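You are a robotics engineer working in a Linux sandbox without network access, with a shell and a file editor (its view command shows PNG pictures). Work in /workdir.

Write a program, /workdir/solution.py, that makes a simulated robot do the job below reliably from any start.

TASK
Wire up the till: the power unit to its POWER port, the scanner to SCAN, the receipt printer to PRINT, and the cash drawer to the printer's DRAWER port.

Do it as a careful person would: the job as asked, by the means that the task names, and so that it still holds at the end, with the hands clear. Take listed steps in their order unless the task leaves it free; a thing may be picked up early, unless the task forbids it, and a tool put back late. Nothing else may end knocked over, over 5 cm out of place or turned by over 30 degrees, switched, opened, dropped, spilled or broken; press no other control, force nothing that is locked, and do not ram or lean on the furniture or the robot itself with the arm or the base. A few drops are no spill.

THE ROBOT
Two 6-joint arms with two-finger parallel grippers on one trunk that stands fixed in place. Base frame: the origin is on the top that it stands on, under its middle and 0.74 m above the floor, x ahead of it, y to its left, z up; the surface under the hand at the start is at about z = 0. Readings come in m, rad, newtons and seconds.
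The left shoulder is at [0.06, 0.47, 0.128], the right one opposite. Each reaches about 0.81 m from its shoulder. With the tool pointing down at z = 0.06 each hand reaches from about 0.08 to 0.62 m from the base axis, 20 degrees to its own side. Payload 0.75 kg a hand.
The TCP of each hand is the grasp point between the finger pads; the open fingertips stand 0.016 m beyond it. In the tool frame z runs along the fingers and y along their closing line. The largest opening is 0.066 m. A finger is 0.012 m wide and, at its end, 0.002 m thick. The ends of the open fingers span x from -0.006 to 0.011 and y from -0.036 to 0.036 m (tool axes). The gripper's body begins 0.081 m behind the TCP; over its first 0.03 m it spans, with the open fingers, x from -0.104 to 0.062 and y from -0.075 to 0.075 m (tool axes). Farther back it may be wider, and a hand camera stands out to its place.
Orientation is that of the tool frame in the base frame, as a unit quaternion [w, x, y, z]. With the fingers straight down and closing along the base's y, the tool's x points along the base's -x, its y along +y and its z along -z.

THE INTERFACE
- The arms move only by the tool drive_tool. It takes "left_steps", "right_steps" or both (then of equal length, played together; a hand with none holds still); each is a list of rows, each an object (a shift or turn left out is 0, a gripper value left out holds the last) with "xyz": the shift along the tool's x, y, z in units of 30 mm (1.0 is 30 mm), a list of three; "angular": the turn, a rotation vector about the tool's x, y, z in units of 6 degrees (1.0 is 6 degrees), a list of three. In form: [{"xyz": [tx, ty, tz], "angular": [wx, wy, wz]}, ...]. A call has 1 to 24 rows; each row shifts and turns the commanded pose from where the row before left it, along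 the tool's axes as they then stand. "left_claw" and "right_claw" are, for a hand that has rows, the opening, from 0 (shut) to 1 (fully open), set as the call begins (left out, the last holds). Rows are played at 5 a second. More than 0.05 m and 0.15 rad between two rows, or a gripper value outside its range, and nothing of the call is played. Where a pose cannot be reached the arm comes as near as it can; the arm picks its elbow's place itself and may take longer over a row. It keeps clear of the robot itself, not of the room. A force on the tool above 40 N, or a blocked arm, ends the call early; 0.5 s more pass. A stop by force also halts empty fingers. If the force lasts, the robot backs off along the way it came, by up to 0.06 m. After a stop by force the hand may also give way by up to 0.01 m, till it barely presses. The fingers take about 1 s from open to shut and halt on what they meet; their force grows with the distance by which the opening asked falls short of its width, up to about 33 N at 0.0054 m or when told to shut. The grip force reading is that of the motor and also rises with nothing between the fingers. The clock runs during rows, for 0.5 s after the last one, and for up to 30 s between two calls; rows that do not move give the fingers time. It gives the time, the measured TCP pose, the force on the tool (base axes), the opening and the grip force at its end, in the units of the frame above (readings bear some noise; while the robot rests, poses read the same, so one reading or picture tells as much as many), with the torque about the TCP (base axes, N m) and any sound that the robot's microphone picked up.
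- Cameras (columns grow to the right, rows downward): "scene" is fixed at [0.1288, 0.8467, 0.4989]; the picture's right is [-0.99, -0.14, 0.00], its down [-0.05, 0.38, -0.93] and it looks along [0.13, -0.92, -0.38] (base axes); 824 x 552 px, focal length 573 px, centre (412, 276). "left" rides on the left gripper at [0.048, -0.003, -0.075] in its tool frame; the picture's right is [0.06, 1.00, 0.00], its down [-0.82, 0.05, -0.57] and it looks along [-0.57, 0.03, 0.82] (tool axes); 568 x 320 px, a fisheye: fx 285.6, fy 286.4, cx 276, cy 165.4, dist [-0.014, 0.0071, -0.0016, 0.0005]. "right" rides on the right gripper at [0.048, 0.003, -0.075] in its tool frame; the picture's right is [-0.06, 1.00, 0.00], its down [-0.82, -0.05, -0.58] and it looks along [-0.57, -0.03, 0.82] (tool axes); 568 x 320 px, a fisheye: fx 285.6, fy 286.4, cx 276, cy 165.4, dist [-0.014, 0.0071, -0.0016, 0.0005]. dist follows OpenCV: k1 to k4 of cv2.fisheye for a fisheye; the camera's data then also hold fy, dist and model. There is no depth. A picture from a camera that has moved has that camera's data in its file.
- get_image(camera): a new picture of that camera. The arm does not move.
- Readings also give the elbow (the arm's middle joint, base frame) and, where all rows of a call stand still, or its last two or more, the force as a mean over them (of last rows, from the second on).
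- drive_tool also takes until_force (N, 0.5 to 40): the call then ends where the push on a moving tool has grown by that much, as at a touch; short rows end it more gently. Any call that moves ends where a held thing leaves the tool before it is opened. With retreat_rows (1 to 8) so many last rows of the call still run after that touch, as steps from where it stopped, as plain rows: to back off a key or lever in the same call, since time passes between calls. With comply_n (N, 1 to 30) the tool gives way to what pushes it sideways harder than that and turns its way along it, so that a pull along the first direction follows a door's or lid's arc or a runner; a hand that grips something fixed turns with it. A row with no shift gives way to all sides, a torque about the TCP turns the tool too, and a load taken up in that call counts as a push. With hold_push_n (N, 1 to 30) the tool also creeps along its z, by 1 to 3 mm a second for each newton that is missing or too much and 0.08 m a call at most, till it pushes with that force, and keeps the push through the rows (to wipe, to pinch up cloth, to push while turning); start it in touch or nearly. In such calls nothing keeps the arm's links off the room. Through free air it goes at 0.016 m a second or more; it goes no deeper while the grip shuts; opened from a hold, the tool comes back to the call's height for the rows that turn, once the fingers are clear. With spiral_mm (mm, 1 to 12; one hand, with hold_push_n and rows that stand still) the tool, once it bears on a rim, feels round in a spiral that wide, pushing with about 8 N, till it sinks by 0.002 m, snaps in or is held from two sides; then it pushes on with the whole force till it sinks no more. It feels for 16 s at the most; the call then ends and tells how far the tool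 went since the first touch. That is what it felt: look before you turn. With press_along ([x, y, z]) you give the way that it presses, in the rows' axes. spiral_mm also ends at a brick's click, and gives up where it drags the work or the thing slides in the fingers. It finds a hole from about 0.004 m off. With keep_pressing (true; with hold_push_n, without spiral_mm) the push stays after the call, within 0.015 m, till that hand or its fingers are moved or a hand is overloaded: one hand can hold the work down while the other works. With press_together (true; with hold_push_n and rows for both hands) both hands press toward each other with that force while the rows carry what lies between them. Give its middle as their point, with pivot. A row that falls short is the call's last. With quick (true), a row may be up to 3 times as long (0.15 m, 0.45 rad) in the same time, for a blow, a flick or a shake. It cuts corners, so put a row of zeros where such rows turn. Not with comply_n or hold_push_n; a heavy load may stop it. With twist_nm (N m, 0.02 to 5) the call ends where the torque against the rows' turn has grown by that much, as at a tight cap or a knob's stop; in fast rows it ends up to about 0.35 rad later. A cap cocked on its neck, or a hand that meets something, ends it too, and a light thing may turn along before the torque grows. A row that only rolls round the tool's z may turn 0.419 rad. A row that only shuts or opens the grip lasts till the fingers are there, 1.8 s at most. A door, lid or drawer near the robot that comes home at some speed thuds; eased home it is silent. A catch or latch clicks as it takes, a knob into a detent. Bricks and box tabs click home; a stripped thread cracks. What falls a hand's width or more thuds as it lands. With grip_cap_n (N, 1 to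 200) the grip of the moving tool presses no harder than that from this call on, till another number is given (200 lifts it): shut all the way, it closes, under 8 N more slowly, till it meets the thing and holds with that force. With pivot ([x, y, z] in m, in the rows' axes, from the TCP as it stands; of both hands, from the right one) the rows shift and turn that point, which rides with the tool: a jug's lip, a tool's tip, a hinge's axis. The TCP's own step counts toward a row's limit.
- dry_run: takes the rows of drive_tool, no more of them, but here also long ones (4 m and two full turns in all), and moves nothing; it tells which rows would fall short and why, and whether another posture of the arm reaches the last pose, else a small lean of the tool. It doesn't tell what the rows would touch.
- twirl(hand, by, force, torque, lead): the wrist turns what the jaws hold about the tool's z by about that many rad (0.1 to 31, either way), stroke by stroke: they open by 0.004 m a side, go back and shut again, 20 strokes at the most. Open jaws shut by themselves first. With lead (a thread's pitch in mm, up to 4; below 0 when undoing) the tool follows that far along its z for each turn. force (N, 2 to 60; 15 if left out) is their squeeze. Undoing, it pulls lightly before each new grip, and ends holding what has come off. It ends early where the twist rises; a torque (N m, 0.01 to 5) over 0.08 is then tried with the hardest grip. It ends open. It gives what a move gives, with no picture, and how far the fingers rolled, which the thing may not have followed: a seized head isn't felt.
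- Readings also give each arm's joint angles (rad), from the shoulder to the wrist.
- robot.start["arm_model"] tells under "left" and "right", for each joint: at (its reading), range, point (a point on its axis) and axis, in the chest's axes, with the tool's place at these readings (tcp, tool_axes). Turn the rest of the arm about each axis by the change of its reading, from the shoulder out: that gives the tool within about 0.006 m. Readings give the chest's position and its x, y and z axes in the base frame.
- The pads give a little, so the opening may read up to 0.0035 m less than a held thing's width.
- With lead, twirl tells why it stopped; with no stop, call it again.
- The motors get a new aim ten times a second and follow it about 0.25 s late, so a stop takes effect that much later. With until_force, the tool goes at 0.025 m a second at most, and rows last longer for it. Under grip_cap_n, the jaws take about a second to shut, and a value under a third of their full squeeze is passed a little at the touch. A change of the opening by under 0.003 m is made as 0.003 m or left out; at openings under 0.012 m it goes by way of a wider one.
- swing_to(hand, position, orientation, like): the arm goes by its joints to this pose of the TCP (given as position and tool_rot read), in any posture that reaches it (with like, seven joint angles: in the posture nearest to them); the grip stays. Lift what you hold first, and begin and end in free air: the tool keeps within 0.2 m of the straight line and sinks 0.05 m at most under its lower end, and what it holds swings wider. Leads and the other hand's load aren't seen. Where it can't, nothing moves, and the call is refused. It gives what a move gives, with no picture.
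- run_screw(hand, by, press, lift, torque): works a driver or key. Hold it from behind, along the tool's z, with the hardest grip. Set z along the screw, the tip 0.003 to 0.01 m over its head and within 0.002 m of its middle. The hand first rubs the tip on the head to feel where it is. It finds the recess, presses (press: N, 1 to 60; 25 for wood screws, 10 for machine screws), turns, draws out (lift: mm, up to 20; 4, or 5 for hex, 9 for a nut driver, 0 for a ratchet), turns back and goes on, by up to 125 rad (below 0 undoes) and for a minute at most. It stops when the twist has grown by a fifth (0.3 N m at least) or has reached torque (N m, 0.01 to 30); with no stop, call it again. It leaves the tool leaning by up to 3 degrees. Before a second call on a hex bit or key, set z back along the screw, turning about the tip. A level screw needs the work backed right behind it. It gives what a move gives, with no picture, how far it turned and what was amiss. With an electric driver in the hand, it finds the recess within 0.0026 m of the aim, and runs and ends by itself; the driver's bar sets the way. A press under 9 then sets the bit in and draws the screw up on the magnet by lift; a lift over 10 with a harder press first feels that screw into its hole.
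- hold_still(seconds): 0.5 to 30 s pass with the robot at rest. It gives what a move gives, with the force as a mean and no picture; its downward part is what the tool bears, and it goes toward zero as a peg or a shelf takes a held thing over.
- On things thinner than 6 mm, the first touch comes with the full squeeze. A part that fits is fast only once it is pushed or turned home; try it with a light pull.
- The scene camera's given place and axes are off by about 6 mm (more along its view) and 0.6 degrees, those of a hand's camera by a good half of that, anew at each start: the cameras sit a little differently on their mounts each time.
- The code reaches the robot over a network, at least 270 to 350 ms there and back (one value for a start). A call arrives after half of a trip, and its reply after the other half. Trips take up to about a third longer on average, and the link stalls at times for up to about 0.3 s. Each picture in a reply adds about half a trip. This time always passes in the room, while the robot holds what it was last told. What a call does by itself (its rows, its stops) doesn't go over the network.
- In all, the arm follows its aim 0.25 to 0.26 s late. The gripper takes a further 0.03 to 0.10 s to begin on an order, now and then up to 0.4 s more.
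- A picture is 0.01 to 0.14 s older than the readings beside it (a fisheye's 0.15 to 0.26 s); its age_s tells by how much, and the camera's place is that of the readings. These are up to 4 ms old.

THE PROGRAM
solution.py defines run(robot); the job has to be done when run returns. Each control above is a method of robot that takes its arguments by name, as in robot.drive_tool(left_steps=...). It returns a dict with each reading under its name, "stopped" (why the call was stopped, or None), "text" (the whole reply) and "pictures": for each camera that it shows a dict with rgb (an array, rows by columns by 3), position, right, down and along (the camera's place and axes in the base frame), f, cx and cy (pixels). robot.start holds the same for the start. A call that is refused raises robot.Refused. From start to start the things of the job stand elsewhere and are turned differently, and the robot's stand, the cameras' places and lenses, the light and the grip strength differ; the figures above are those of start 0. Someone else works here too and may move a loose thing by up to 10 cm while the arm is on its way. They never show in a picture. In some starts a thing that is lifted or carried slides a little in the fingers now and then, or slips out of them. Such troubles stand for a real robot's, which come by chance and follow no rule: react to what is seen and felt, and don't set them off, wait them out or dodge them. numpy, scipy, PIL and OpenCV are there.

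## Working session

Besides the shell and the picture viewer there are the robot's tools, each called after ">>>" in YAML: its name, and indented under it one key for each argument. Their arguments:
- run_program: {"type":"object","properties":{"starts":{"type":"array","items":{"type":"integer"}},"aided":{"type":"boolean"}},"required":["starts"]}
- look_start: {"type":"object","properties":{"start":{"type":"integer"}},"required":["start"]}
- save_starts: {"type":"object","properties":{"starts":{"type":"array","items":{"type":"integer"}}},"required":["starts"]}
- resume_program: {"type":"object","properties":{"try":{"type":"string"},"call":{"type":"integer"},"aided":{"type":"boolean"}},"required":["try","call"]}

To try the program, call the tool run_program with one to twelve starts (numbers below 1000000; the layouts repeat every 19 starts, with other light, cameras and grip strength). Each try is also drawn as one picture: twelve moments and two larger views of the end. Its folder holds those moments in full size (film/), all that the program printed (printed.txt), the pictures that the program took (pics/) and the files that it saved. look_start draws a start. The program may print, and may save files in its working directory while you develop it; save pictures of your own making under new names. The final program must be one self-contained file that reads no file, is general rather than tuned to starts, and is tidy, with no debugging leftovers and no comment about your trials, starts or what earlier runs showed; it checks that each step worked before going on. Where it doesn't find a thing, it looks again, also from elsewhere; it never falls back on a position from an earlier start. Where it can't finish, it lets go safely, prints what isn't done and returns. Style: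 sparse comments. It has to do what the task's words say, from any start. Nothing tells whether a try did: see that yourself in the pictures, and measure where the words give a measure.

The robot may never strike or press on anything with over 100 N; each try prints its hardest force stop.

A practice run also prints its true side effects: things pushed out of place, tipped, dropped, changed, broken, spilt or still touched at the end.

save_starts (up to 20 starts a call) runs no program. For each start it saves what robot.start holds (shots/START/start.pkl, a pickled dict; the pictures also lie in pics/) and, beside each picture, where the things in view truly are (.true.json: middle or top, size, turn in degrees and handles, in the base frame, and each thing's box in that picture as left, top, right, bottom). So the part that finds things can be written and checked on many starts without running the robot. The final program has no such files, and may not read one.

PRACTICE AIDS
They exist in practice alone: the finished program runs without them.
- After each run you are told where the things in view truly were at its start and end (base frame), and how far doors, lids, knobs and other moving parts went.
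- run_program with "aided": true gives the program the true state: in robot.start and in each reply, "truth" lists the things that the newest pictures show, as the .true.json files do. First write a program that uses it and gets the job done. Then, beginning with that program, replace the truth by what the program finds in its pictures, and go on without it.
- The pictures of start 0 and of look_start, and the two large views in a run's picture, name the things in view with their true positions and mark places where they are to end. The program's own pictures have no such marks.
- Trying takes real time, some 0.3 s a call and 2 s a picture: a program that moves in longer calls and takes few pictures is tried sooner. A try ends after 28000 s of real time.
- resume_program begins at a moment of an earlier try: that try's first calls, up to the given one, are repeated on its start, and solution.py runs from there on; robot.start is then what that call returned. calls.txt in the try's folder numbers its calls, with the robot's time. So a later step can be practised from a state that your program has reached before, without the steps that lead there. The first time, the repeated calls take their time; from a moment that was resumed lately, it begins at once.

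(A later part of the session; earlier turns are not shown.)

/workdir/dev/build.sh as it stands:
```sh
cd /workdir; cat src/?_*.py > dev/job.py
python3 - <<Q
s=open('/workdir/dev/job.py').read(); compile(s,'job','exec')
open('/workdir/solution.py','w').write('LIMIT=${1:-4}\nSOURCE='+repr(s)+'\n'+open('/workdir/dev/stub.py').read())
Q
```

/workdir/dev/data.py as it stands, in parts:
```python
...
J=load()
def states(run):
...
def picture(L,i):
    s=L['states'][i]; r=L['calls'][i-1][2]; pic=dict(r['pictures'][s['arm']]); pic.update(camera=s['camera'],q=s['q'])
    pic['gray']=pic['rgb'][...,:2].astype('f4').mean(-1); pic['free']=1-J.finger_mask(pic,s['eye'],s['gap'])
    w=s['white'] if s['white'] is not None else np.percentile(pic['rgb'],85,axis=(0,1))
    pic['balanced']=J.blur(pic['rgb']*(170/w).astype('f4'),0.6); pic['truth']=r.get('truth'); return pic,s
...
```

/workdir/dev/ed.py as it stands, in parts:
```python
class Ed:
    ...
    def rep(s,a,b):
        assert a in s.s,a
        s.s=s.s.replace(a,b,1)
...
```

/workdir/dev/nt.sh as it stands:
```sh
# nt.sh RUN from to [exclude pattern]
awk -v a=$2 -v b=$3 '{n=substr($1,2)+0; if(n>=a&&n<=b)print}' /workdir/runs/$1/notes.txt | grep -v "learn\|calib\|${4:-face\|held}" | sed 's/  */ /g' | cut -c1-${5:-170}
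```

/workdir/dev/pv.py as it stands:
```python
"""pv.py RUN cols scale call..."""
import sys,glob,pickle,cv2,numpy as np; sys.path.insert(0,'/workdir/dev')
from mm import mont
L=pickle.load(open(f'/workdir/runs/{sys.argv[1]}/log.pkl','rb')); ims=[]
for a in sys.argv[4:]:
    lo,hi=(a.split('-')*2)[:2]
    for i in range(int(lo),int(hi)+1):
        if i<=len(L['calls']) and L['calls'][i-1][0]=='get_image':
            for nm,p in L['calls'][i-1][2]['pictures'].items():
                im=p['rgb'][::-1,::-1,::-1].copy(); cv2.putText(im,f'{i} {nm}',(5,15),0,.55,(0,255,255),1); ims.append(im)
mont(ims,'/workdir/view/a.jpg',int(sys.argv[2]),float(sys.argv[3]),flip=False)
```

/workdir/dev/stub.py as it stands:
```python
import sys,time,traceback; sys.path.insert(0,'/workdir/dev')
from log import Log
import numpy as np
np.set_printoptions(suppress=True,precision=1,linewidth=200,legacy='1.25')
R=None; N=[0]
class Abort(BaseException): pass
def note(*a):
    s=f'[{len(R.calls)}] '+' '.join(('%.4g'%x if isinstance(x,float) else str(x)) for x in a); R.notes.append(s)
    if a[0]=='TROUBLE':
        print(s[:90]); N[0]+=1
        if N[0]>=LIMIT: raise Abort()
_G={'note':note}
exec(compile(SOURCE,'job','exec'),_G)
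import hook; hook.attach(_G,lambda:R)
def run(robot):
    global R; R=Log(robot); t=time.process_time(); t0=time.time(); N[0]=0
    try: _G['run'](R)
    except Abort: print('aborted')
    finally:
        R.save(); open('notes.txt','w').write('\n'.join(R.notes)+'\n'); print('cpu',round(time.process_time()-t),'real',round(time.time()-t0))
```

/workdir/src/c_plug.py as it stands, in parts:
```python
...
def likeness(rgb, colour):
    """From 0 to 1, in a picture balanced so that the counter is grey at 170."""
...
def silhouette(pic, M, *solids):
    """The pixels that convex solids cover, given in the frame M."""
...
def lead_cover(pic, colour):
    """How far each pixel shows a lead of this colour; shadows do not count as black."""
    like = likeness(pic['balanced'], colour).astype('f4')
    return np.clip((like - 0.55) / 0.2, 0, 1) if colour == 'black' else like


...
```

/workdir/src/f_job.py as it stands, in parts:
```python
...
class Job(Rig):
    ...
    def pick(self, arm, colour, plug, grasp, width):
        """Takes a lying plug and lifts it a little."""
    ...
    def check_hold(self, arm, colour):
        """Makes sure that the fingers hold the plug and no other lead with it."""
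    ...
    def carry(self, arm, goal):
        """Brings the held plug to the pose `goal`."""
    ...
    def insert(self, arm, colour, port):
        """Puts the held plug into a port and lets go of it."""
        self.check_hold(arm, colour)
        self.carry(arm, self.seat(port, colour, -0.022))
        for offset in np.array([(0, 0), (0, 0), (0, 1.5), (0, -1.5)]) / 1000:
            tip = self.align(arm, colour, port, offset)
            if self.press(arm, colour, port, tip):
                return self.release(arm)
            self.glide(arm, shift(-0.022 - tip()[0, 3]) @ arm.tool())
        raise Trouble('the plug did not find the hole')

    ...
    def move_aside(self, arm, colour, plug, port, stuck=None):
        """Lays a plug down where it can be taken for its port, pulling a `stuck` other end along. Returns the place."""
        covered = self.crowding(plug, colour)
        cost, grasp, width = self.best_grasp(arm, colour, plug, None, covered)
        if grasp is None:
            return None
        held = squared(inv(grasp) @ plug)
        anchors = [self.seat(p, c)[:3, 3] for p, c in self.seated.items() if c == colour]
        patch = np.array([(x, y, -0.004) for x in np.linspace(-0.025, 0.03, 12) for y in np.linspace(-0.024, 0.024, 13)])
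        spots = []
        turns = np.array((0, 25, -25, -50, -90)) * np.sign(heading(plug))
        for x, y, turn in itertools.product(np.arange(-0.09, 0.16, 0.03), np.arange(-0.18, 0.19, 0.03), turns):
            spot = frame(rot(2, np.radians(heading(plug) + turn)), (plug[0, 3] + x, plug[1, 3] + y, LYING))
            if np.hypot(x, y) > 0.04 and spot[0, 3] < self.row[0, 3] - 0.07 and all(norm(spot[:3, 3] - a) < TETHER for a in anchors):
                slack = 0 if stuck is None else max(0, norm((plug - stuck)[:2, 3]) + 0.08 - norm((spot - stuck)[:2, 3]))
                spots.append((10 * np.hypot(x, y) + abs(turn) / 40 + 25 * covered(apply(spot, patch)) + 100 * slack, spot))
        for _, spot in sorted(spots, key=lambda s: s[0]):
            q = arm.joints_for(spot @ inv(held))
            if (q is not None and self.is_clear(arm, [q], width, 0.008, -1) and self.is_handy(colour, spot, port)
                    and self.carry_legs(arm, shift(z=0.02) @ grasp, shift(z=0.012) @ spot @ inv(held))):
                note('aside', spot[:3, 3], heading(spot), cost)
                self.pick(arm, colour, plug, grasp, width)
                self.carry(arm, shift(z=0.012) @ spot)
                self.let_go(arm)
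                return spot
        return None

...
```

View /workdir/view/a.jpg

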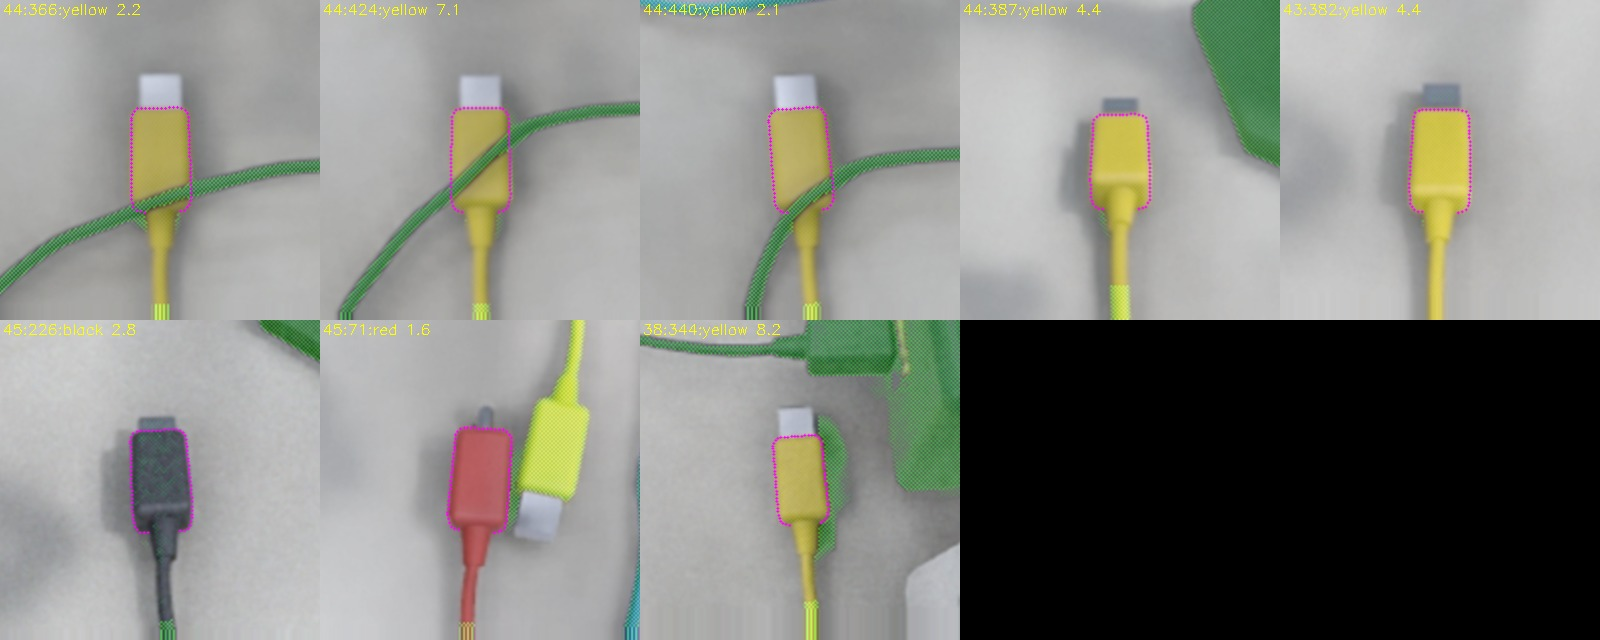

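>>> run_program:
  starts: [46,47,48,49,50,51,52,53]
  aided: true

```text
start 46: the program ran to its end; ended at 622 s after 362 calls; force stops 0; side effects: none; picture: runs/023_start46/film.png
truly, at the start (base frame, m): red lead middle [0.33, 0.148, 0.003]; red plug middle [0.311, 0.371, 0.008], turned 5.0 degrees; red plug middle [0.349, -0.075, 0.008], turned -175.0 degrees; yellow lead middle [0.287, -0.169, 0.003]; yellow plug middle [0.28, 0.057, 0.008], turned 2.0 degrees; yellow plug middle [0.294, -0.395, 0.008], turned -178.0 degrees; blue lead middle [0.25, 0.025, 0.003]; blue plug middle [0.203, 0.244, 0.008], turned 12.0 degrees; blue plug middle [0.297, -0.194, 0.008], turned -168.0 degrees; black lead middle [0.185, -0.11, 0.003]; black plug middle [0.179, 0.114, 0.008], turned 2.0 degrees; black plug middle [0.191, -0.334, 0.008], turned -178.0 degrees
truly, at the end (base frame, m): red lead middle [0.263, 0.261, 0.014]; red plug middle [0.367, 0.385, 0.032], turned -90.0 degrees; red plug middle [0.367, 0.145, 0.032], turned -90.0 degrees; yellow lead middle [0.258, -0.168, 0.003]; yellow plug middle [0.252, 0.058, 0.008], turned -1.0 degrees; yellow plug middle [0.269, -0.394, 0.008], turned -178.0 degrees; blue lead middle [0.255, 0.169, 0.015]; blue plug middle [0.367, 0.27, 0.032], turned -90.0 degrees; blue plug middle [0.367, 0.075, 0.032], turned -90.0 degrees; black lead middle [0.251, -0.045, 0.018]; black plug middle [0.367, 0.006, 0.032], turned -92.0 degrees; black plug middle [0.367, -0.102, 0.032], turned -89.0 degrees; front fence middle [0.338, 0.594, 0.029], turned 0.0 degrees; price ticket middle [0.213, 0.66, 0.03], turned -90.0 degrees; price ticket middle [0.263, 0.66, 0.03], turned -90.0 degrees;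 lane divider middle [0.368, 0.642, 0.038], turned -90.0 degrees
[263] TROUBLE the fingers do not hold the plug alone and squarely
[273] TROUBLE no plug is home in LOCK
[310] TROUBLE the fingers do not hold the plug alone and squarely
[320] TROUBLE no plug is home in LOCK
[352] TROUBLE the fingers do not hold the plug alone and squarely
[362] TROUBLE no plug is home in LOCK
aborted
cpu 30 real 653

start 47: the program ran to its end; ended at 428 s after 271 calls; force stops 0; side effects: none; picture: runs/023_start47/film.png
truly, at the start (base frame, m): red lead middle [0.244, 0.197, 0.003]; red plug middle [0.206, 0.418, 0.008], turned 10.0 degrees; red plug middle [0.282, -0.024, 0.008], turned -170.0 degrees; yellow lead middle [0.235, -0.209, 0.003]; yellow plug middle [0.187, 0.011, 0.008], turned 18.0 degrees; yellow plug middle [0.258, -0.434, 0.008], turned -178.0 degrees; blue lead middle [0.242, 0.012, 0.003]; blue plug middle [0.218, 0.235, 0.008], turned 5.0 degrees; blue plug middle [0.267, -0.211, 0.008], turned -173.0 degrees; black lead middle [0.241, -0.117, 0.003]; black plug middle [0.21, 0.105, 0.008], turned 8.0 degrees; black plug middle [0.273, -0.338, 0.008], turned -170.0 degrees
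truly, at the end (base frame, m): red lead middle [0.262, 0.259, 0.014]; red plug middle [0.317, 0.385, 0.032], turned -90.0 degrees; red plug middle [0.317, 0.145, 0.032], turned -91.0 degrees; yellow lead middle [0.235, -0.209, 0.003]; yellow plug middle [0.187, 0.011, 0.008], turned 18.0 degrees; yellow plug middle [0.258, -0.434, 0.008], turned -178.0 degrees; blue lead middle [0.205, 0.171, 0.015]; blue plug middle [0.317, 0.27, 0.032], turned -90.0 degrees; blue plug middle [0.317, 0.075, 0.033], turned -90.0 degrees; black lead middle [0.238, -0.122, 0.003]; black plug middle [0.204, 0.1, 0.008], turned 9.0 degrees; black plug middle [0.28, -0.342, 0.008], turned -166.0 degrees; fittings block middle [0.288, 0.642, 0.01], turned -90.0 degrees; display leaflet middle [0.562, 0.65, 0.133], turned -90.0 degrees
[210] TROUBLE the fingers do not hold the plug alone and squarely
[220] TROUBLE no plug is home in PRINTER
[234] TROUBLE the fingers do not hold the plug alone and squarely
[244] TROUBLE no plug is home in PRINTER
[261] TROUBLE the fingers do not hold the plug alone and squarely
[271] TROUBLE no plug is home in PRINTER
aborted
cpu 24 real 494

start 48: the program ran to its end; ended at 657 s after 351 calls; force stops 0; side effects: none; picture: runs/023_start48/film.png
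truly, at the start (base frame, m): red lead middle [0.323, 0.064, 0.003]; red plug middle [0.306, 0.288, 0.008], turned 4.0 degrees; red plug middle [0.34, -0.159, 0.008], turned -176.0 degrees; yellow lead middle [0.267, -0.075, 0.003]; yellow plug middle [0.289, 0.15, 0.008], turned -5.0 degrees; yellow plug middle [0.247, -0.3, 0.008], turned 175.0 degrees; blue lead middle [0.191, 0.011, 0.003]; blue plug middle [0.147, 0.23, 0.008], turned 11.0 degrees; blue plug middle [0.236, -0.209, 0.008], turned -169.0 degrees; black lead middle [0.109, -0.02, 0.003]; black plug middle [0.049, 0.196, 0.008], turned 15.0 degrees; black plug middle [0.168, -0.236, 0.008], turned -165.0 degrees
truly, at the end (base frame, m): red lead middle [0.263, 0.26, 0.014]; red plug middle [0.367, 0.385, 0.032], turned -90.0 degrees; red plug middle [0.367, 0.145, 0.032], turned -90.0 degrees; yellow lead middle [0.267, -0.075, 0.003]; yellow plug middle [0.289, 0.15, 0.008], turned -5.0 degrees; yellow plug middle [0.247, -0.3, 0.008], turned 175.0 degrees; blue lead middle [0.255, 0.17, 0.015]; blue plug middle [0.367, 0.27, 0.032], turned -89.0 degrees; blue plug middle [0.367, 0.075, 0.032], turned -90.0 degrees; black lead middle [0.09, -0.038, 0.003]; black plug middle [0.053, 0.182, 0.008], turned 11.0 degrees; black plug middle [0.169, -0.239, 0.008], turned -140.0 degrees; front fence middle [0.338, 0.594, 0.029], turned 0.0 degrees; price ticket middle [0.213, 0.66, 0.03], turned -90.0 degrees; price ticket middle [0.263, 0.66, 0.03], turned -90.0 degrees; lane divider middle [0.368, 0.642, 0.038], turned -90.0 degrees
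[226] TROUBLE the fingers do not hold the plug alone and squarely
[236] TROUBLE no plug is home in PRINTER
[284] TROUBLE the fingers do not hold the plug alone and squarely
[294] TROUBLE no plug is home in PRINTER
[342] TROUBLE the fingers do not hold the plug alone and squarely
[351] TROUBLE no plug is home in PRINTER
aborted
cpu 38 real 579

start 49: the program ran to its end; ended at 412 s after 245 calls; force stops 0; side effects: none; picture: runs/023_start49/film.png
truly, at the start (base frame, m): red lead middle [0.331, 0.162, 0.003]; red plug middle [0.341, 0.386, 0.008], turned -3.0 degrees; red plug middle [0.32, -0.062, 0.008], turned 177.0 degrees; yellow lead middle [0.284, -0.113, 0.003]; yellow plug middle [0.288, 0.109, 0.008], turned 7.0 degrees; yellow plug middle [0.289, -0.333, 0.008], turned -166.0 degrees; blue lead middle [0.224, 0.097, 0.003]; blue plug middle [0.288, 0.312, 0.008], turned -16.0 degrees; blue plug middle [0.161, -0.117, 0.008], turned 163.0 degrees; black lead middle [0.271, 0.009, 0.005]; black plug middle [0.216, 0.226, 0.008], turned 20.0 degrees; black plug middle [0.302, -0.212, 0.008], turned -177.0 degrees
truly, at the end (base frame, m): red lead middle [0.263, 0.261, 0.015]; red plug middle [0.367, 0.385, 0.032], turned -90.0 degrees; red plug middle [0.367, 0.145, 0.033], turned -91.0 degrees; yellow lead middle [0.284, -0.113, 0.003]; yellow plug middle [0.288, 0.109, 0.008], turned 8.0 degrees; yellow plug middle [0.289, -0.334, 0.008], turned -166.0 degrees; blue lead middle [0.255, 0.17, 0.014]; blue plug middle [0.367, 0.27, 0.032], turned -90.0 degrees; blue plug middle [0.367, 0.075, 0.032], turned -90.0 degrees; black lead middle [0.244, -0.002, 0.004]; black plug middle [0.19, 0.214, 0.008], turned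 21.0 degrees; black plug middle [0.304, -0.214, 0.008], turned -153.0 degrees
[186] TROUBLE the fingers do not hold the plug alone and squarely
[196] TROUBLE no plug is home in PRINTER
[211] TROUBLE the fingers do not hold the plug alone and squarely
[221] TROUBLE no plug is home in PRINTER
[236] TROUBLE the fingers do not hold the plug alone and squarely
[245] TROUBLE no plug is home in PRINTER
aborted
cpu 20 real 448

start 50: the program ran to its end; ended at 459 s after 272 calls; force stops 0; side effects: wj black lead b is still touched; picture: runs/023_start50/film.png
truly, at the start (base frame, m): red lead middle [0.339, 0.041, 0.003]; red plug middle [0.323, 0.264, 0.008], turned 4.0 degrees; red plug middle [0.354, -0.183, 0.008], turned -178.0 degrees; yellow lead middle [0.336, -0.217, 0.003]; yellow plug middle [0.327, 0.009, 0.008], turned 0.0 degrees; yellow plug middle [0.352, -0.443, 0.008], turned -177.0 degrees; blue lead middle [0.238, 0.119, 0.003]; blue plug middle [0.249, 0.343, 0.008], turned -3.0 degrees; blue plug middle [0.229, -0.105, 0.008], turned 177.0 degrees; black lead middle [0.172, -0.076, 0.003]; black plug middle [0.164, 0.147, 0.008], turned 2.0 degrees; black plug middle [0.179, -0.3, 0.008], turned -178.0 degrees
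truly, at the end (base frame, m): red lead middle [0.265, 0.254, 0.014]; red plug middle [0.367, 0.385, 0.032], turned -90.0 degrees; red plug middle [0.367, 0.145, 0.032], turned -90.0 degrees; yellow lead middle [0.338, -0.249, 0.003]; yellow plug middle [0.332, -0.026, 0.008], turned 11.0 degrees; yellow plug middle [0.354, -0.47, 0.008], turned -166.0 degrees; blue lead middle [0.255, 0.171, 0.016]; blue plug middle [0.367, 0.27, 0.032], turned -89.0 degrees; blue plug middle [0.367, 0.075, 0.033], turned -90.0 degrees; black lead middle [0.172, -0.077, 0.008]; black plug middle [0.164, 0.147, 0.008], turned 2.0 degrees; black plug middle [0.18, -0.3, 0.028], turned -178.0 degrees
[83] TROUBLE the fingers did not get down
[99] TROUBLE the fingers did not get down
[115] TROUBLE the fingers did not get down
[132] TROUBLE the fingers did not get down
[152] TROUBLE a pose was out of reach
[272] TROUBLE the fingers do not hold the plug alone and squarely
aborted
cpu 25 real 481

start 51: the program ran to its end; ended at 206 s after 107 calls; force stops 0; side effects: none; picture: runs/023_start51/film.png
truly, at the start (base frame, m): red lead middle [0.326, 0.162, 0.004]; red plug middle [0.35, 0.386, 0.008], turned -8.0 degrees; red plug middle [0.3, -0.061, 0.011], turned 171.0 degrees; yellow lead middle [0.264, -0.127, 0.004]; yellow plug middle [0.304, 0.095, 0.008], turned -15.0 degrees; yellow plug middle [0.252, -0.352, 0.008], turned -179.0 degrees; blue lead middle [0.283, 0.094, 0.003]; blue plug middle [0.257, 0.316, 0.008], turned 7.0 degrees; blue plug middle [0.313, -0.128, 0.008], turned -174.0 degrees; black lead middle [0.269, -0.159, 0.004]; black plug middle [0.245, 0.064, 0.008], turned 6.0 degrees; black plug middle [0.301, -0.38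, 0.008], turned -173.0 degrees
truly, at the end (base frame, m): red lead middle [0.307, 0.2, 0.014]; red plug middle [0.367, 0.385, 0.032], turned -89.0 degrees; red plug middle [0.292, -0.024, 0.01], turned 174.0 degrees; yellow lead middle [0.263, -0.127, 0.003]; yellow plug middle [0.286, 0.097, 0.008], turned -1.0 degrees; yellow plug middle [0.252, -0.352, 0.008], turned -179.0 degrees; blue lead middle [0.283, 0.094, 0.003]; blue plug middle [0.257, 0.316, 0.008], turned 7.0 degrees; blue plug middle [0.313, -0.128, 0.008], turned -174.0 degrees; black lead middle [0.269, -0.159, 0.004]; black plug middle [0.245, 0.064, 0.008], turned 6.0 degrees; black plug middle [0.301, -0.38, 0.008], turned -173.0 degrees
[72] TROUBLE the plug has moved
[79] TROUBLE the plug has moved
[86] TROUBLE the plug has moved
[93] TROUBLE the plug has moved
[100] TROUBLE the plug has moved
[107] TROUBLE the plug has moved
aborted
cpu 16 real 205

start 52: the program ran to its end; ended at 549 s after 314 calls; force stops 0; side effects: none; picture: runs/023_start52/film.png
truly, at the start (base frame, m): red lead middle [0.314, 0.228, 0.003]; red plug middle [0.313, 0.452, 0.008], turned -1.0 degrees; red plug middle [0.308, 0.003, 0.008], turned 173.0 degrees; yellow lead middle [0.247, -0.18, 0.003]; yellow plug middle [0.251, 0.046, 0.008], turned -1.0 degrees; yellow plug middle [0.243, -0.406, 0.008], turned 179.0 degrees; blue lead middle [0.305, 0.102, 0.003]; blue plug middle [0.265, 0.323, 0.008], turned 10.0 degrees; blue plug middle [0.348, -0.118, 0.008], turned -169.0 degrees; black lead middle [0.119, -0.025, 0.003]; black plug middle [0.145, 0.197, 0.008], turned -7.0 degrees; black plug middle [0.092, -0.248, 0.008], turned 173.0 degrees
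truly, at the end (base frame, m): red lead middle [0.263, 0.261, 0.015]; red plug middle [0.367, 0.385, 0.032], turned -90.0 degrees; red plug middle [0.367, 0.145, 0.032], turned -90.0 degrees; yellow lead middle [0.247, -0.18, 0.003]; yellow plug middle [0.251, 0.046, 0.008], turned -1.0 degrees; yellow plug middle [0.243, -0.406, 0.008], turned 179.0 degrees; blue lead middle [0.255, 0.168, 0.014]; blue plug middle [0.367, 0.27, 0.032], turned -90.0 degrees; blue plug middle [0.366, 0.075, 0.033], turned -91.0 degrees; black lead middle [0.184, -0.092, 0.01]; black plug middle [0.366, 0.005, 0.033], turned -89.0 degrees; black plug middle [0.088, -0.278, 0.008], turned 175.0 degrees; front fence middle [0.338, 0.594, 0.029], turned 0.0 degrees; lane divider middle [0.368, 0.642, 0.038], turned -90.0 degrees; fittings block middle [0.338, 0.642, 0.01], turned -90.0 degrees
[238] TROUBLE the fingers do not hold the plug alone and squarely
[248] TROUBLE no plug is home in PRINTER
[271] TROUBLE the fingers do not hold the plug alone and squarely
[281] TROUBLE no plug is home in PRINTER
[304] TROUBLE the fingers do not hold the plug alone and squarely
[314] TROUBLE no plug is home in PRINTER
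aborted
cpu 26 real 538

start 53: the program ran to its end; ended at 631 s after 360 calls; force stops 0; side effects: none; picture: runs/023_start53/film.png
truly, at the start (base frame, m): red lead middle [0.329, 0.056, 0.003]; red plug middle [0.308, 0.279, 0.008], turned 5.0 degrees; red plug middle [0.349, -0.167, 0.008], turned -175.0 degrees; yellow lead middle [0.291, -0.181, 0.003]; yellow plug middle [0.26, 0.043, 0.008], turned 9.0 degrees; yellow plug middle [0.322, -0.405, 0.008], turned -172.0 degrees; blue lead middle [0.249, 0.041, 0.003]; blue plug middle [0.27, 0.263, 0.008], turned -5.0 degrees; blue plug middle [0.232, -0.183, 0.008], turned 175.0 degrees; black lead middle [0.292, -0.069, 0.003]; black plug middle [0.241, 0.148, 0.008], turned 21.0 degrees; black plug middle [0.324, -0.291, 0.008], turned -172.0 degrees
truly, at the end (base frame, m): red lead middle [0.263, 0.26, 0.015]; red plug middle [0.367, 0.385, 0.032], turned -90.0 degrees; red plug middle [0.367, 0.145, 0.032], turned -90.0 degrees; yellow lead middle [0.288, -0.182, 0.003]; yellow plug middle [0.26, 0.042, 0.008], turned 8.0 degrees; yellow plug middle [0.318, -0.406, 0.008], turned -170.0 degrees; blue lead middle [0.289, 0.122, 0.02]; blue plug middle [0.367, 0.269, 0.032], turned -88.0 degrees; blue plug middle [0.367, 0.075, 0.032], turned -90.0 degrees; black lead middle [0.251, -0.048, 0.015]; black plug middle [0.367, 0.005, 0.032], turned -91.0 degrees; black plug middle [0.367, -0.102, 0.033], turned -90.0 degrees; front fence middle [0.338, 0.594, 0.029], turned 0.0 degrees; price ticket middle [0.213, 0.66, 0.03], turned -90.0 degrees; price ticket middle [0.263, 0.66, 0.03], turned -90.0 degrees; lane divider middle [0.368, 0.642, 0.038], turned -90.0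 degrees
[185] TROUBLE the fingers did not get down
[270] TROUBLE the fingers do not hold the plug alone and squarely
[280] TROUBLE no plug is home in LOCK
[294] TROUBLE the fingers do not hold the plug alone and squarely
[304] TROUBLE no plug is home in LOCK
[360] TROUBLE the fingers did not get down
aborted
cpu 30 real 670
```

```bash
cd /workdir; rm -rf runs/023*/pics; for s in 46 47 48 49 50 51 52 53; do echo "== $s"; grep " hold " runs/023_start$s/notes.txt | awk '{printf "%s %s %.2f %.1f | ", $1,$3,$4,$5*1000}'; echo; done
```

```text
== 46
[44] 33 0.00 16.0 | [78] 34 0.00 16.0 | [111] 35 0.00 16.0 | [145] 37 0.00 16.0 | [182] 32 0.03 16.0 | [227] 37 0.05 16.0 | [263] 31 0.14 16.0 | [263] the 0.00 0.0 | [310] 34 0.12 16.0 | [310] the 0.00 0.0 | [352] 33 0.09 16.0 | [352] the 0.00 0.0 | 
== 47
[65] 32 0.00 15.8 | [102] 39 0.00 15.8 | [141] 28 0.00 16.7 | [174] 37 0.00 16.0 | [210] 32 0.07 16.1 | [210] the 0.00 0.0 | [234] 33 0.15 15.8 | [234] the 0.00 0.0 | [261] 28 0.13 15.8 | [261] the 0.00 0.0 | 
== 48
[49] 33 0.00 15.9 | [84] 31 0.01 15.9 | [121] 31 0.00 15.9 | [157] 32 0.00 15.9 | [226] 32 0.12 15.9 | [226] the 0.00 0.0 | [284] 32 0.15 15.9 | [284] the 0.00 0.0 | [342] 33 0.08 15.9 | [342] the 0.00 0.0 | 
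== 49
[46] 33 0.00 15.8 | [81] 35 0.00 15.8 | [115] 31 0.00 15.8 | [150] 32 0.00 15.8 | [186] 33 0.16 15.8 | [186] the 0.00 0.0 | [211] 33 0.13 15.8 | [211] the 0.00 0.0 | [236] 32 0.14 15.8 | [236] the 0.00 0.0 | 
== 50
[50] 34 0.00 15.8 | [168] 39 0.00 15.8 | [203] 32 0.00 15.8 | [237] 35 0.00 15.8 | [272] 31 0.19 15.8 | [272] the 0.00 0.0 | 
== 51
[44] 32 0.00 16.2 | 
== 52
[43] 35 0.00 15.8 | [78] 37 0.00 15.8 | [111] 37 0.00 15.8 | [148] 39 0.00 16.1 | [192] 34 0.01 15.8 | [238] 24 0.16 16.1 | [238] the 0.00 0.0 | [271] 29 0.07 15.8 | [271] the 0.00 0.0 | [304] 20 0.12 16.1 | [304] the 0.00 0.0 | 
== 53
[50] 33 0.00 16.0 | [85] 34 0.00 15.8 | [119] 32 0.00 15.8 | [153] 36 0.00 15.8 | [200] 27 0.00 15.8 | [237] 34 0.04 16.2 | [270] 28 0.17 15.8 | [270] the 0.00 0.0 | [294] 33 0.11 15.8 | [294] the 0.00 0.0 | 
```

```bash
cd /workdir/dev; cat hv.py; cat mm.py
```

```text
"""hv.py run:call ... : the held plug with the estimate after that look."""
from data import *
from mm import mont
ims=[]
for a in sys.argv[1:]:
    run,i=a.split(':'); i=int(i); run=run if '_' in run else '017_start'+run; L=states(run); pic,s=picture(L,i)
    P=s['camera']@J.inv(s['eye'])@s['held']
    im=draw(pic,[(P,(0,255,0))],3,J.apply(P,(-.008,0,0)),62); cv2.putText(im,a,(2,14),0,.5,(0,255,255),1); ims.append(im)
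mont(ims,'../view/a.jpg',5,1,flip=False)
import sys, cv2, numpy as np, glob, os
def mont(files,out,cols=3,scale=1.0,flip=True,gain=1.0):
    ims=[]
    for f in files:
        im=cv2.imread(f) if isinstance(f,str) else f
        if flip: im=im[::-1,::-1].copy()
        im=cv2.resize(im,None,fx=scale,fy=scale,interpolation=cv2.INTER_CUBIC if scale>1 else cv2.INTER_AREA)
        if gain!=1: im=(255*(im/255.)**(1/gain)).astype('u1')
        if isinstance(f,str): cv2.putText(im,os.path.basename(f)[:-4],(5,15),0,0.5,(0,255,255),1)
        ims.append(im)
    while len(ims)%cols: ims.append(ims[0]*0)
    cv2.imwrite(out,np.vstack([np.hstack(ims[i:i+cols]) for i in range(0,len(ims),cols)]),[cv2.IMWRITE_JPEG_QUALITY,92])
if __name__=='__main__':
    d=sys.argv[1]; cols=int(sys.argv[2]); sc=float(sys.argv[3])
    fs=[glob.glob(f'{d}/pics/{int(n):03d}_*.png')[0] for n in sys.argv[4:]]
    mont(fs,'view/a.jpg',cols,sc)
```

```bash
cd /workdir/dev; python3 hv.py 023_start46:263 023_start46:310 023_start47:234 023_start48:284 023_start49:186 023_start50:272 023_start52:238 023_start53:270 023_start52:304 023_start52:192
```

```text
(no output)
```

View /workdir/view/a.jpg

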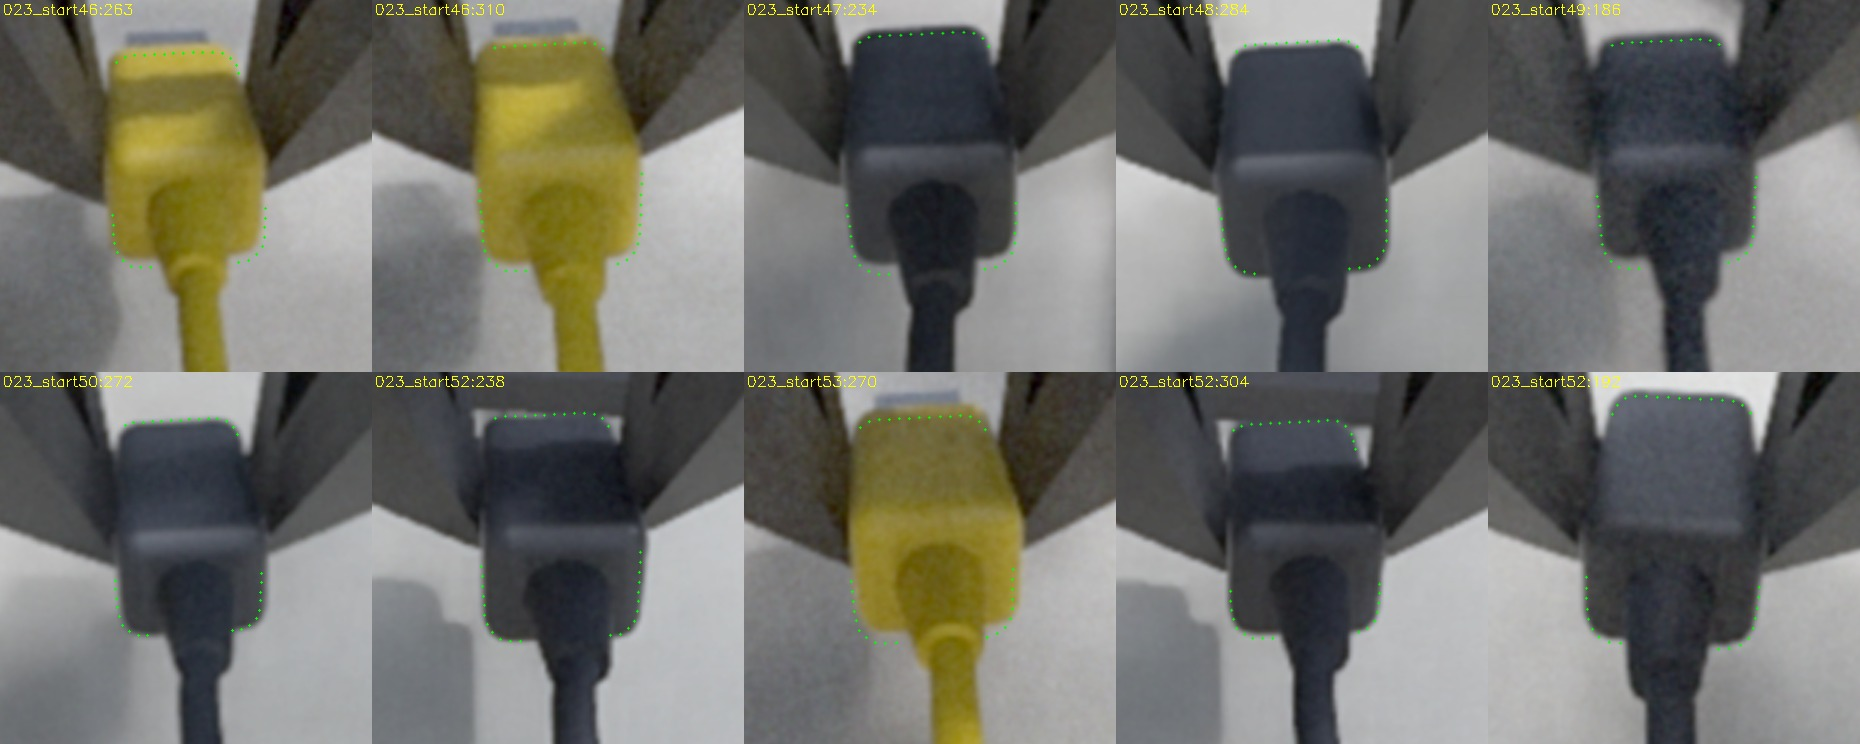

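```bash
cd /workdir/dev; cat ed.py; cat > fo.py <<'E'
from data import *
import re
for run in sorted(glob.glob('/workdir/runs/023_*')):
    run=os.path.basename(run); L=states(run); out=[]
    for l in open(f'/workdir/runs/{run}/notes.txt'):
        if l.split()[1]=='grasp': col=l.split()[2]
        if l.split()[1]=='hold':
            i=int(l[1:l.index(']')]); pic,s=picture(L,i)
            b=J.silhouette(pic,s['camera']@J.inv(s['eye'])@s['held'],J.BOX*.8)&pic['free']
            out.append(col[:3]+' %.2f'%(np.max([J.lead_cover(pic,c) for c in J.TIP if c!=col],0)[b>0].mean()))
    print(run,*out,sep=' | ')
E
python3 - <<'E'
from ed import Ed
with Ed('c_plug.py') as e:
    e.rep("""    like = likeness(pic['balanced'], colour).astype('f4')
    return np.clip((like - 0.55) / 0.2, 0, 1) if colour == 'black' else like
""","""    return np.clip((likeness(pic['balanced'], colour).astype('f4') - 0.55) / 0.2, 0, 1)
""")
    e.rep("shadows do not count as black.","shadows and tints do not count.")
E
cd ..; sh dev/build.sh 6; cd dev; python3 fo.py; sh nt.sh 023_start50 60 170; sh nt.sh 023_start51 55 90
```

```text
class Ed:
    def __init__(s,f): s.f='/workdir/src/'+f; s.s=open(s.f).read()
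    def __enter__(s): return s
    def __exit__(s,t,*a):
        if t is None: open(s.f,'w').write(s.s)
    def rep(s,a,b):
        assert a in s.s,a
        s.s=s.s.replace(a,b,1)
    def between(s,a,b,new):
        i=s.s.index(a); j=s.s.index(b,i); s.s=s.s[:i]+new+s.s[j:]
023_start46 | red 0.00 | red 0.00 | blu 0.00 | blu 0.00 | bla 0.00 | bla 0.00 | yel 0.00 | yel 0.00 | yel 0.00
023_start47 | red 0.00 | red 0.00 | blu 0.01 | blu 0.00 | bla 0.00 | bla 0.00 | bla 0.00
023_start48 | red 0.00 | red 0.02 | blu 0.00 | blu 0.00 | bla 0.00 | bla 0.00 | bla 0.00
023_start49 | red 0.00 | red 0.00 | blu 0.00 | blu 0.00 | bla 0.01 | bla 0.00 | bla 0.00
023_start50 | red 0.00 | red 0.00 | blu 0.00 | blu 0.00 | bla 0.00
023_start51 | red 0.00
023_start52 | red 0.00 | red 0.00 | blu 0.00 | blu 0.00 | bla 0.00 | bla 0.00 | bla 0.00 | bla 0.00
023_start53 | red 0.00 | red 0.00 | blu 0.00 | blu 0.00 | bla 0.00 | bla 0.00 | yel 0.00 | yel 0.00
[60] tip [-2.4 0.2 0.4 -0.8 -5.7 8.7]
[61] press 0 [ 3.2 0.2 -0.4] [-4.8 0.8 0.5] False
[62] press 6 [ 4.9 0. -0.1] [-1.5 0.6 -8.3] False
[63] press 11 [ 6.2 0.1 -0.1] [-10.6 1.2 -1.5] False
[64] press 16 [7.8 0.4 0.1] [-16.4 1.5 -2.2] False
[65] press 20 [11.8 0.6 0.1] [-14.4 -2. -7.8] True
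[70] home OUT [-0.2 -0.1 -0.3 0.2 20.8 -3.8] 67 1
[73] options [(10.2, 'l', [0.342, 0.008], -68, 'POWER'), (18.1, 'r', [0.342, 0.008], -68, 'POWER')]
[75] grasp red POWER left [343.4 7.9 6.7] -69.68 5.079 [-69.7 32. 8. ]
[79] hover [ 0.6 1.7 -0.3 9. 1.6 10.1] 0.9538
[82] descent [ 2.8 -5. 10.4] [-5.2 7.4 11.6]
[83] descent [ 4.1 -7.1 10.5] [-1. 2. 14.8]
[83] TROUBLE the fingers did not get down
[89] options [(8.1, 'l', [0.347, 0.011], -66, 'POWER'), (16.7, 'r', [0.347, 0.011], -66, 'POWER')]
[91] grasp red POWER left [349.5 10.7 6.1] -67.28 3.991 [-67.3 32. 8. ]
[95] hover [ 0.7 1.7 0.3 2.1 2.8 11.1] 0.9846
[98] descent [ 0.2 -2.4 7. ] [-5.9 6. 7.1]
[99] descent [ 2.3 -5. 7.2] [-2.9 1.8 10. ]
[99] TROUBLE the fingers did not get down
[105] options [(7.5, 'l', [0.351, 0.013], -67, 'POWER'), (16.6, 'r', [0.351, 0.013], -67, 'POWER')]
[107] grasp red POWER left [352.3 12.8 6.4] -66.04 4.044 [-66. 32. 16.]
[111] hover [ 0.2 1.6 0.1 0.6 13.1 14.4] 0.9231
[114] descent [-0.8 -2.4 4.8] [-3.8 5.3 5.4]
[115] descent [ 1.4 -4.1 4.8] [-3.2 0.4 5.9]
[115] TROUBLE the fingers did not get down
[122] options [(14.8, 'l', [0.362, 0.013], -63, 'POWER'), (17.2, 'r', [0.362, 0.013], -63, 'POWER')]
[124] grasp red POWER left [362.5 13. 6. ] -62.82 inf None
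[124] aside [0.3 0. 0. ] -62.82 6.014
[128] hover [-0.1 1.2 0.4 13.4 11.6 10.8] 1
[131] descent [-0.1 -3.6 4.4] [-5.2 7.8 5. ]
[132] descent [ 2.4 -4.8 4.4] [-2.6 1.4 6.1]
[132] TROUBLE the fingers did not get down
[138] options [(17.0, 'l', [0.362, 0.01], -68, 'POWER'), (19.3, 'r', [0.362, 0.01], -68, 'POWER')]
[140] grasp red POWER left [363.2 10.4 6. ] -67.56 inf None
[140] aside [0.3 0. 0. ] -67.56 6.859
[144] hover [-1. 1. 2. 3.4 21.5 19. ] 0.8769
[147] descent [ 0.2 0.3 -0.9] [-2.3 4.7 2.1]
[148] gap 0.0074
[152] TROUBLE a pose was out of reach
[156] options [(4.4, 'l', [0.302, -0.005], -79, 'POWER'), (13.7, 'r', [0.302, -0.005], -79, 'POWER')]
[158] grasp red POWER left [302.1 -3.2 5.7] -79.69 0.4474 [-79.7 32. 0. ]
[161] hover [ 1.1 1.4 0.2 6. -14.7 4. ] 0.9062
[164] descent [ 2.3 -0.6 3. ] [-3.1 6.6 4.3]
[165] descent [ 2.7 -2.7 2.7] [0.4 1.4 4.4]
[166] gap 0.0158
[168] hold 39 0 0.0158
[55] press 0 [ 3.7 -0.6 -0.3] [-7. 1.2 2.1] False
[56] press 6 [ 5. -0.8 -0.4] [-10.2 -0.4 -0.2] False
[57] press 11 [ 6. -0.6 -0.3] [-13.9 -1.5 -2.2] False
[58] press 16 [ 8.2 -0.6 0.2] [-16.5 -0.1 -4.8] False
[59] press 20 [11.5 -0.4 0.1] [-22.2 -0.3 -2. ] True
[64] home OUT [-0.2 -0.4 -0.3 0.7 18.9 5.7] 65 0.9701
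[67] options [(5.8, 'l', [0.293, -0.026], -100, 'POWER'), (14.0, 'r', [0.293, -0.026], -100, 'POWER')]
[69] grasp red POWER left [291.7 -27.4 7.1] -100.5 3.442 [-100.5 32. 0. ]
[72] hover [ 0.9 0.7 0.8 -4.5 4. 13.6] 0.1814
[72] TROUBLE the plug has moved
[74] options [(5.8, 'l', [0.293, -0.026], -99, 'POWER'), (14.0, 'r', [0.293, -0.026], -99, 'POWER')]
[76] grasp red POWER left [291.7 -27.2 7.6] -101.1 3.198 [-101.1 32. 0. ]
[79] hover [ 1.1 0.4 -0. -2.9 5.4 22.5] 0.2195
[79] TROUBLE the plug has moved
[81] options [(5.8, 'l', [0.293, -0.026], -99, 'POWER'), (14.0, 'r', [0.293, -0.026], -99, 'POWER')]
[83] grasp red POWER left [292. -27.3 7.6] -104.4 2.274 [-104.4 32. 0. ]
[86] hover [ 1.1 0.5 0.3 -0.1 5.3 107.9] 0.223
[86] TROUBLE the plug has moved
[88] options [(5.8, 'l', [0.293, -0.026], -99, 'POWER'), (14.0, 'r', [0.293, -0.026], -99, 'POWER')]
[90] grasp red POWER left [291.7 -26.9 7.6] -100.8 2.967 [-100.8 32. 0. ]
```

```bash
cd /workdir/dev; python3 pv.py 023_start50 3 1 75-79 91-95 ; cp ../view/a.jpg ../view/b.jpg; python3 pv.py 023_start51 3 1.1 66-72 
```

```text
(no output)
```

View /workdir/view/b.jpg

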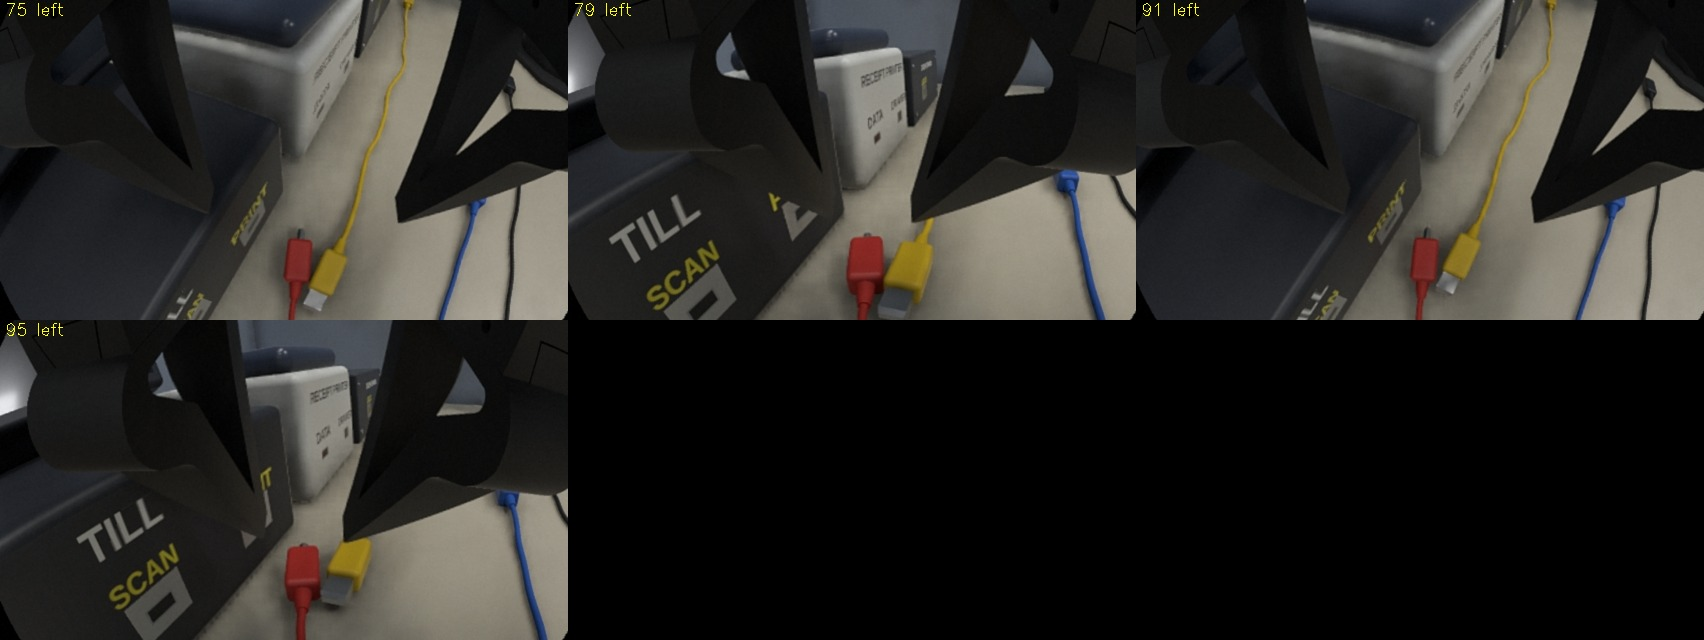

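View /workdir/view/a.jpg

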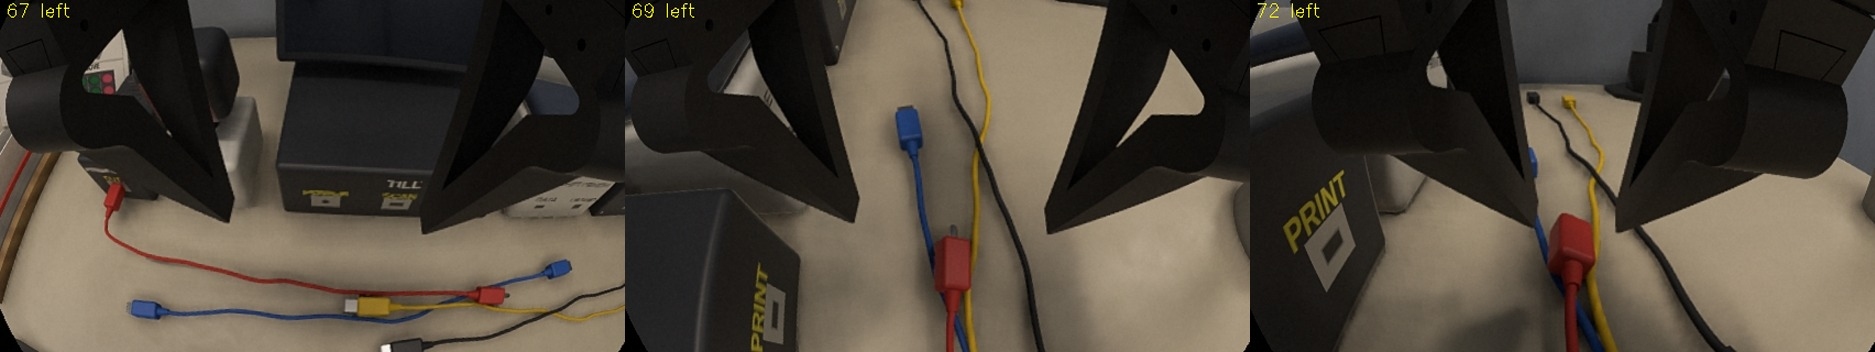

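```bash
cd /workdir; python3 - <<'E'
import sys; sys.path.insert(0,'dev')
from ed import Ed
with Ed('f_job.py') as e:
    e.rep("""        self.check_hold(arm, colour)
        self.carry(arm, self.seat""","""        self.carry(arm, self.seat""")
    e.rep("""        self.pick(arm, colour, plug, grasp, width)
        try:
            self.insert""","""        self.pick(arm, colour, plug, grasp, width)
        self.check_hold(arm, colour)
        try:
            self.insert""")
E
sh dev/build.sh 7
```

```text
(no output)
```

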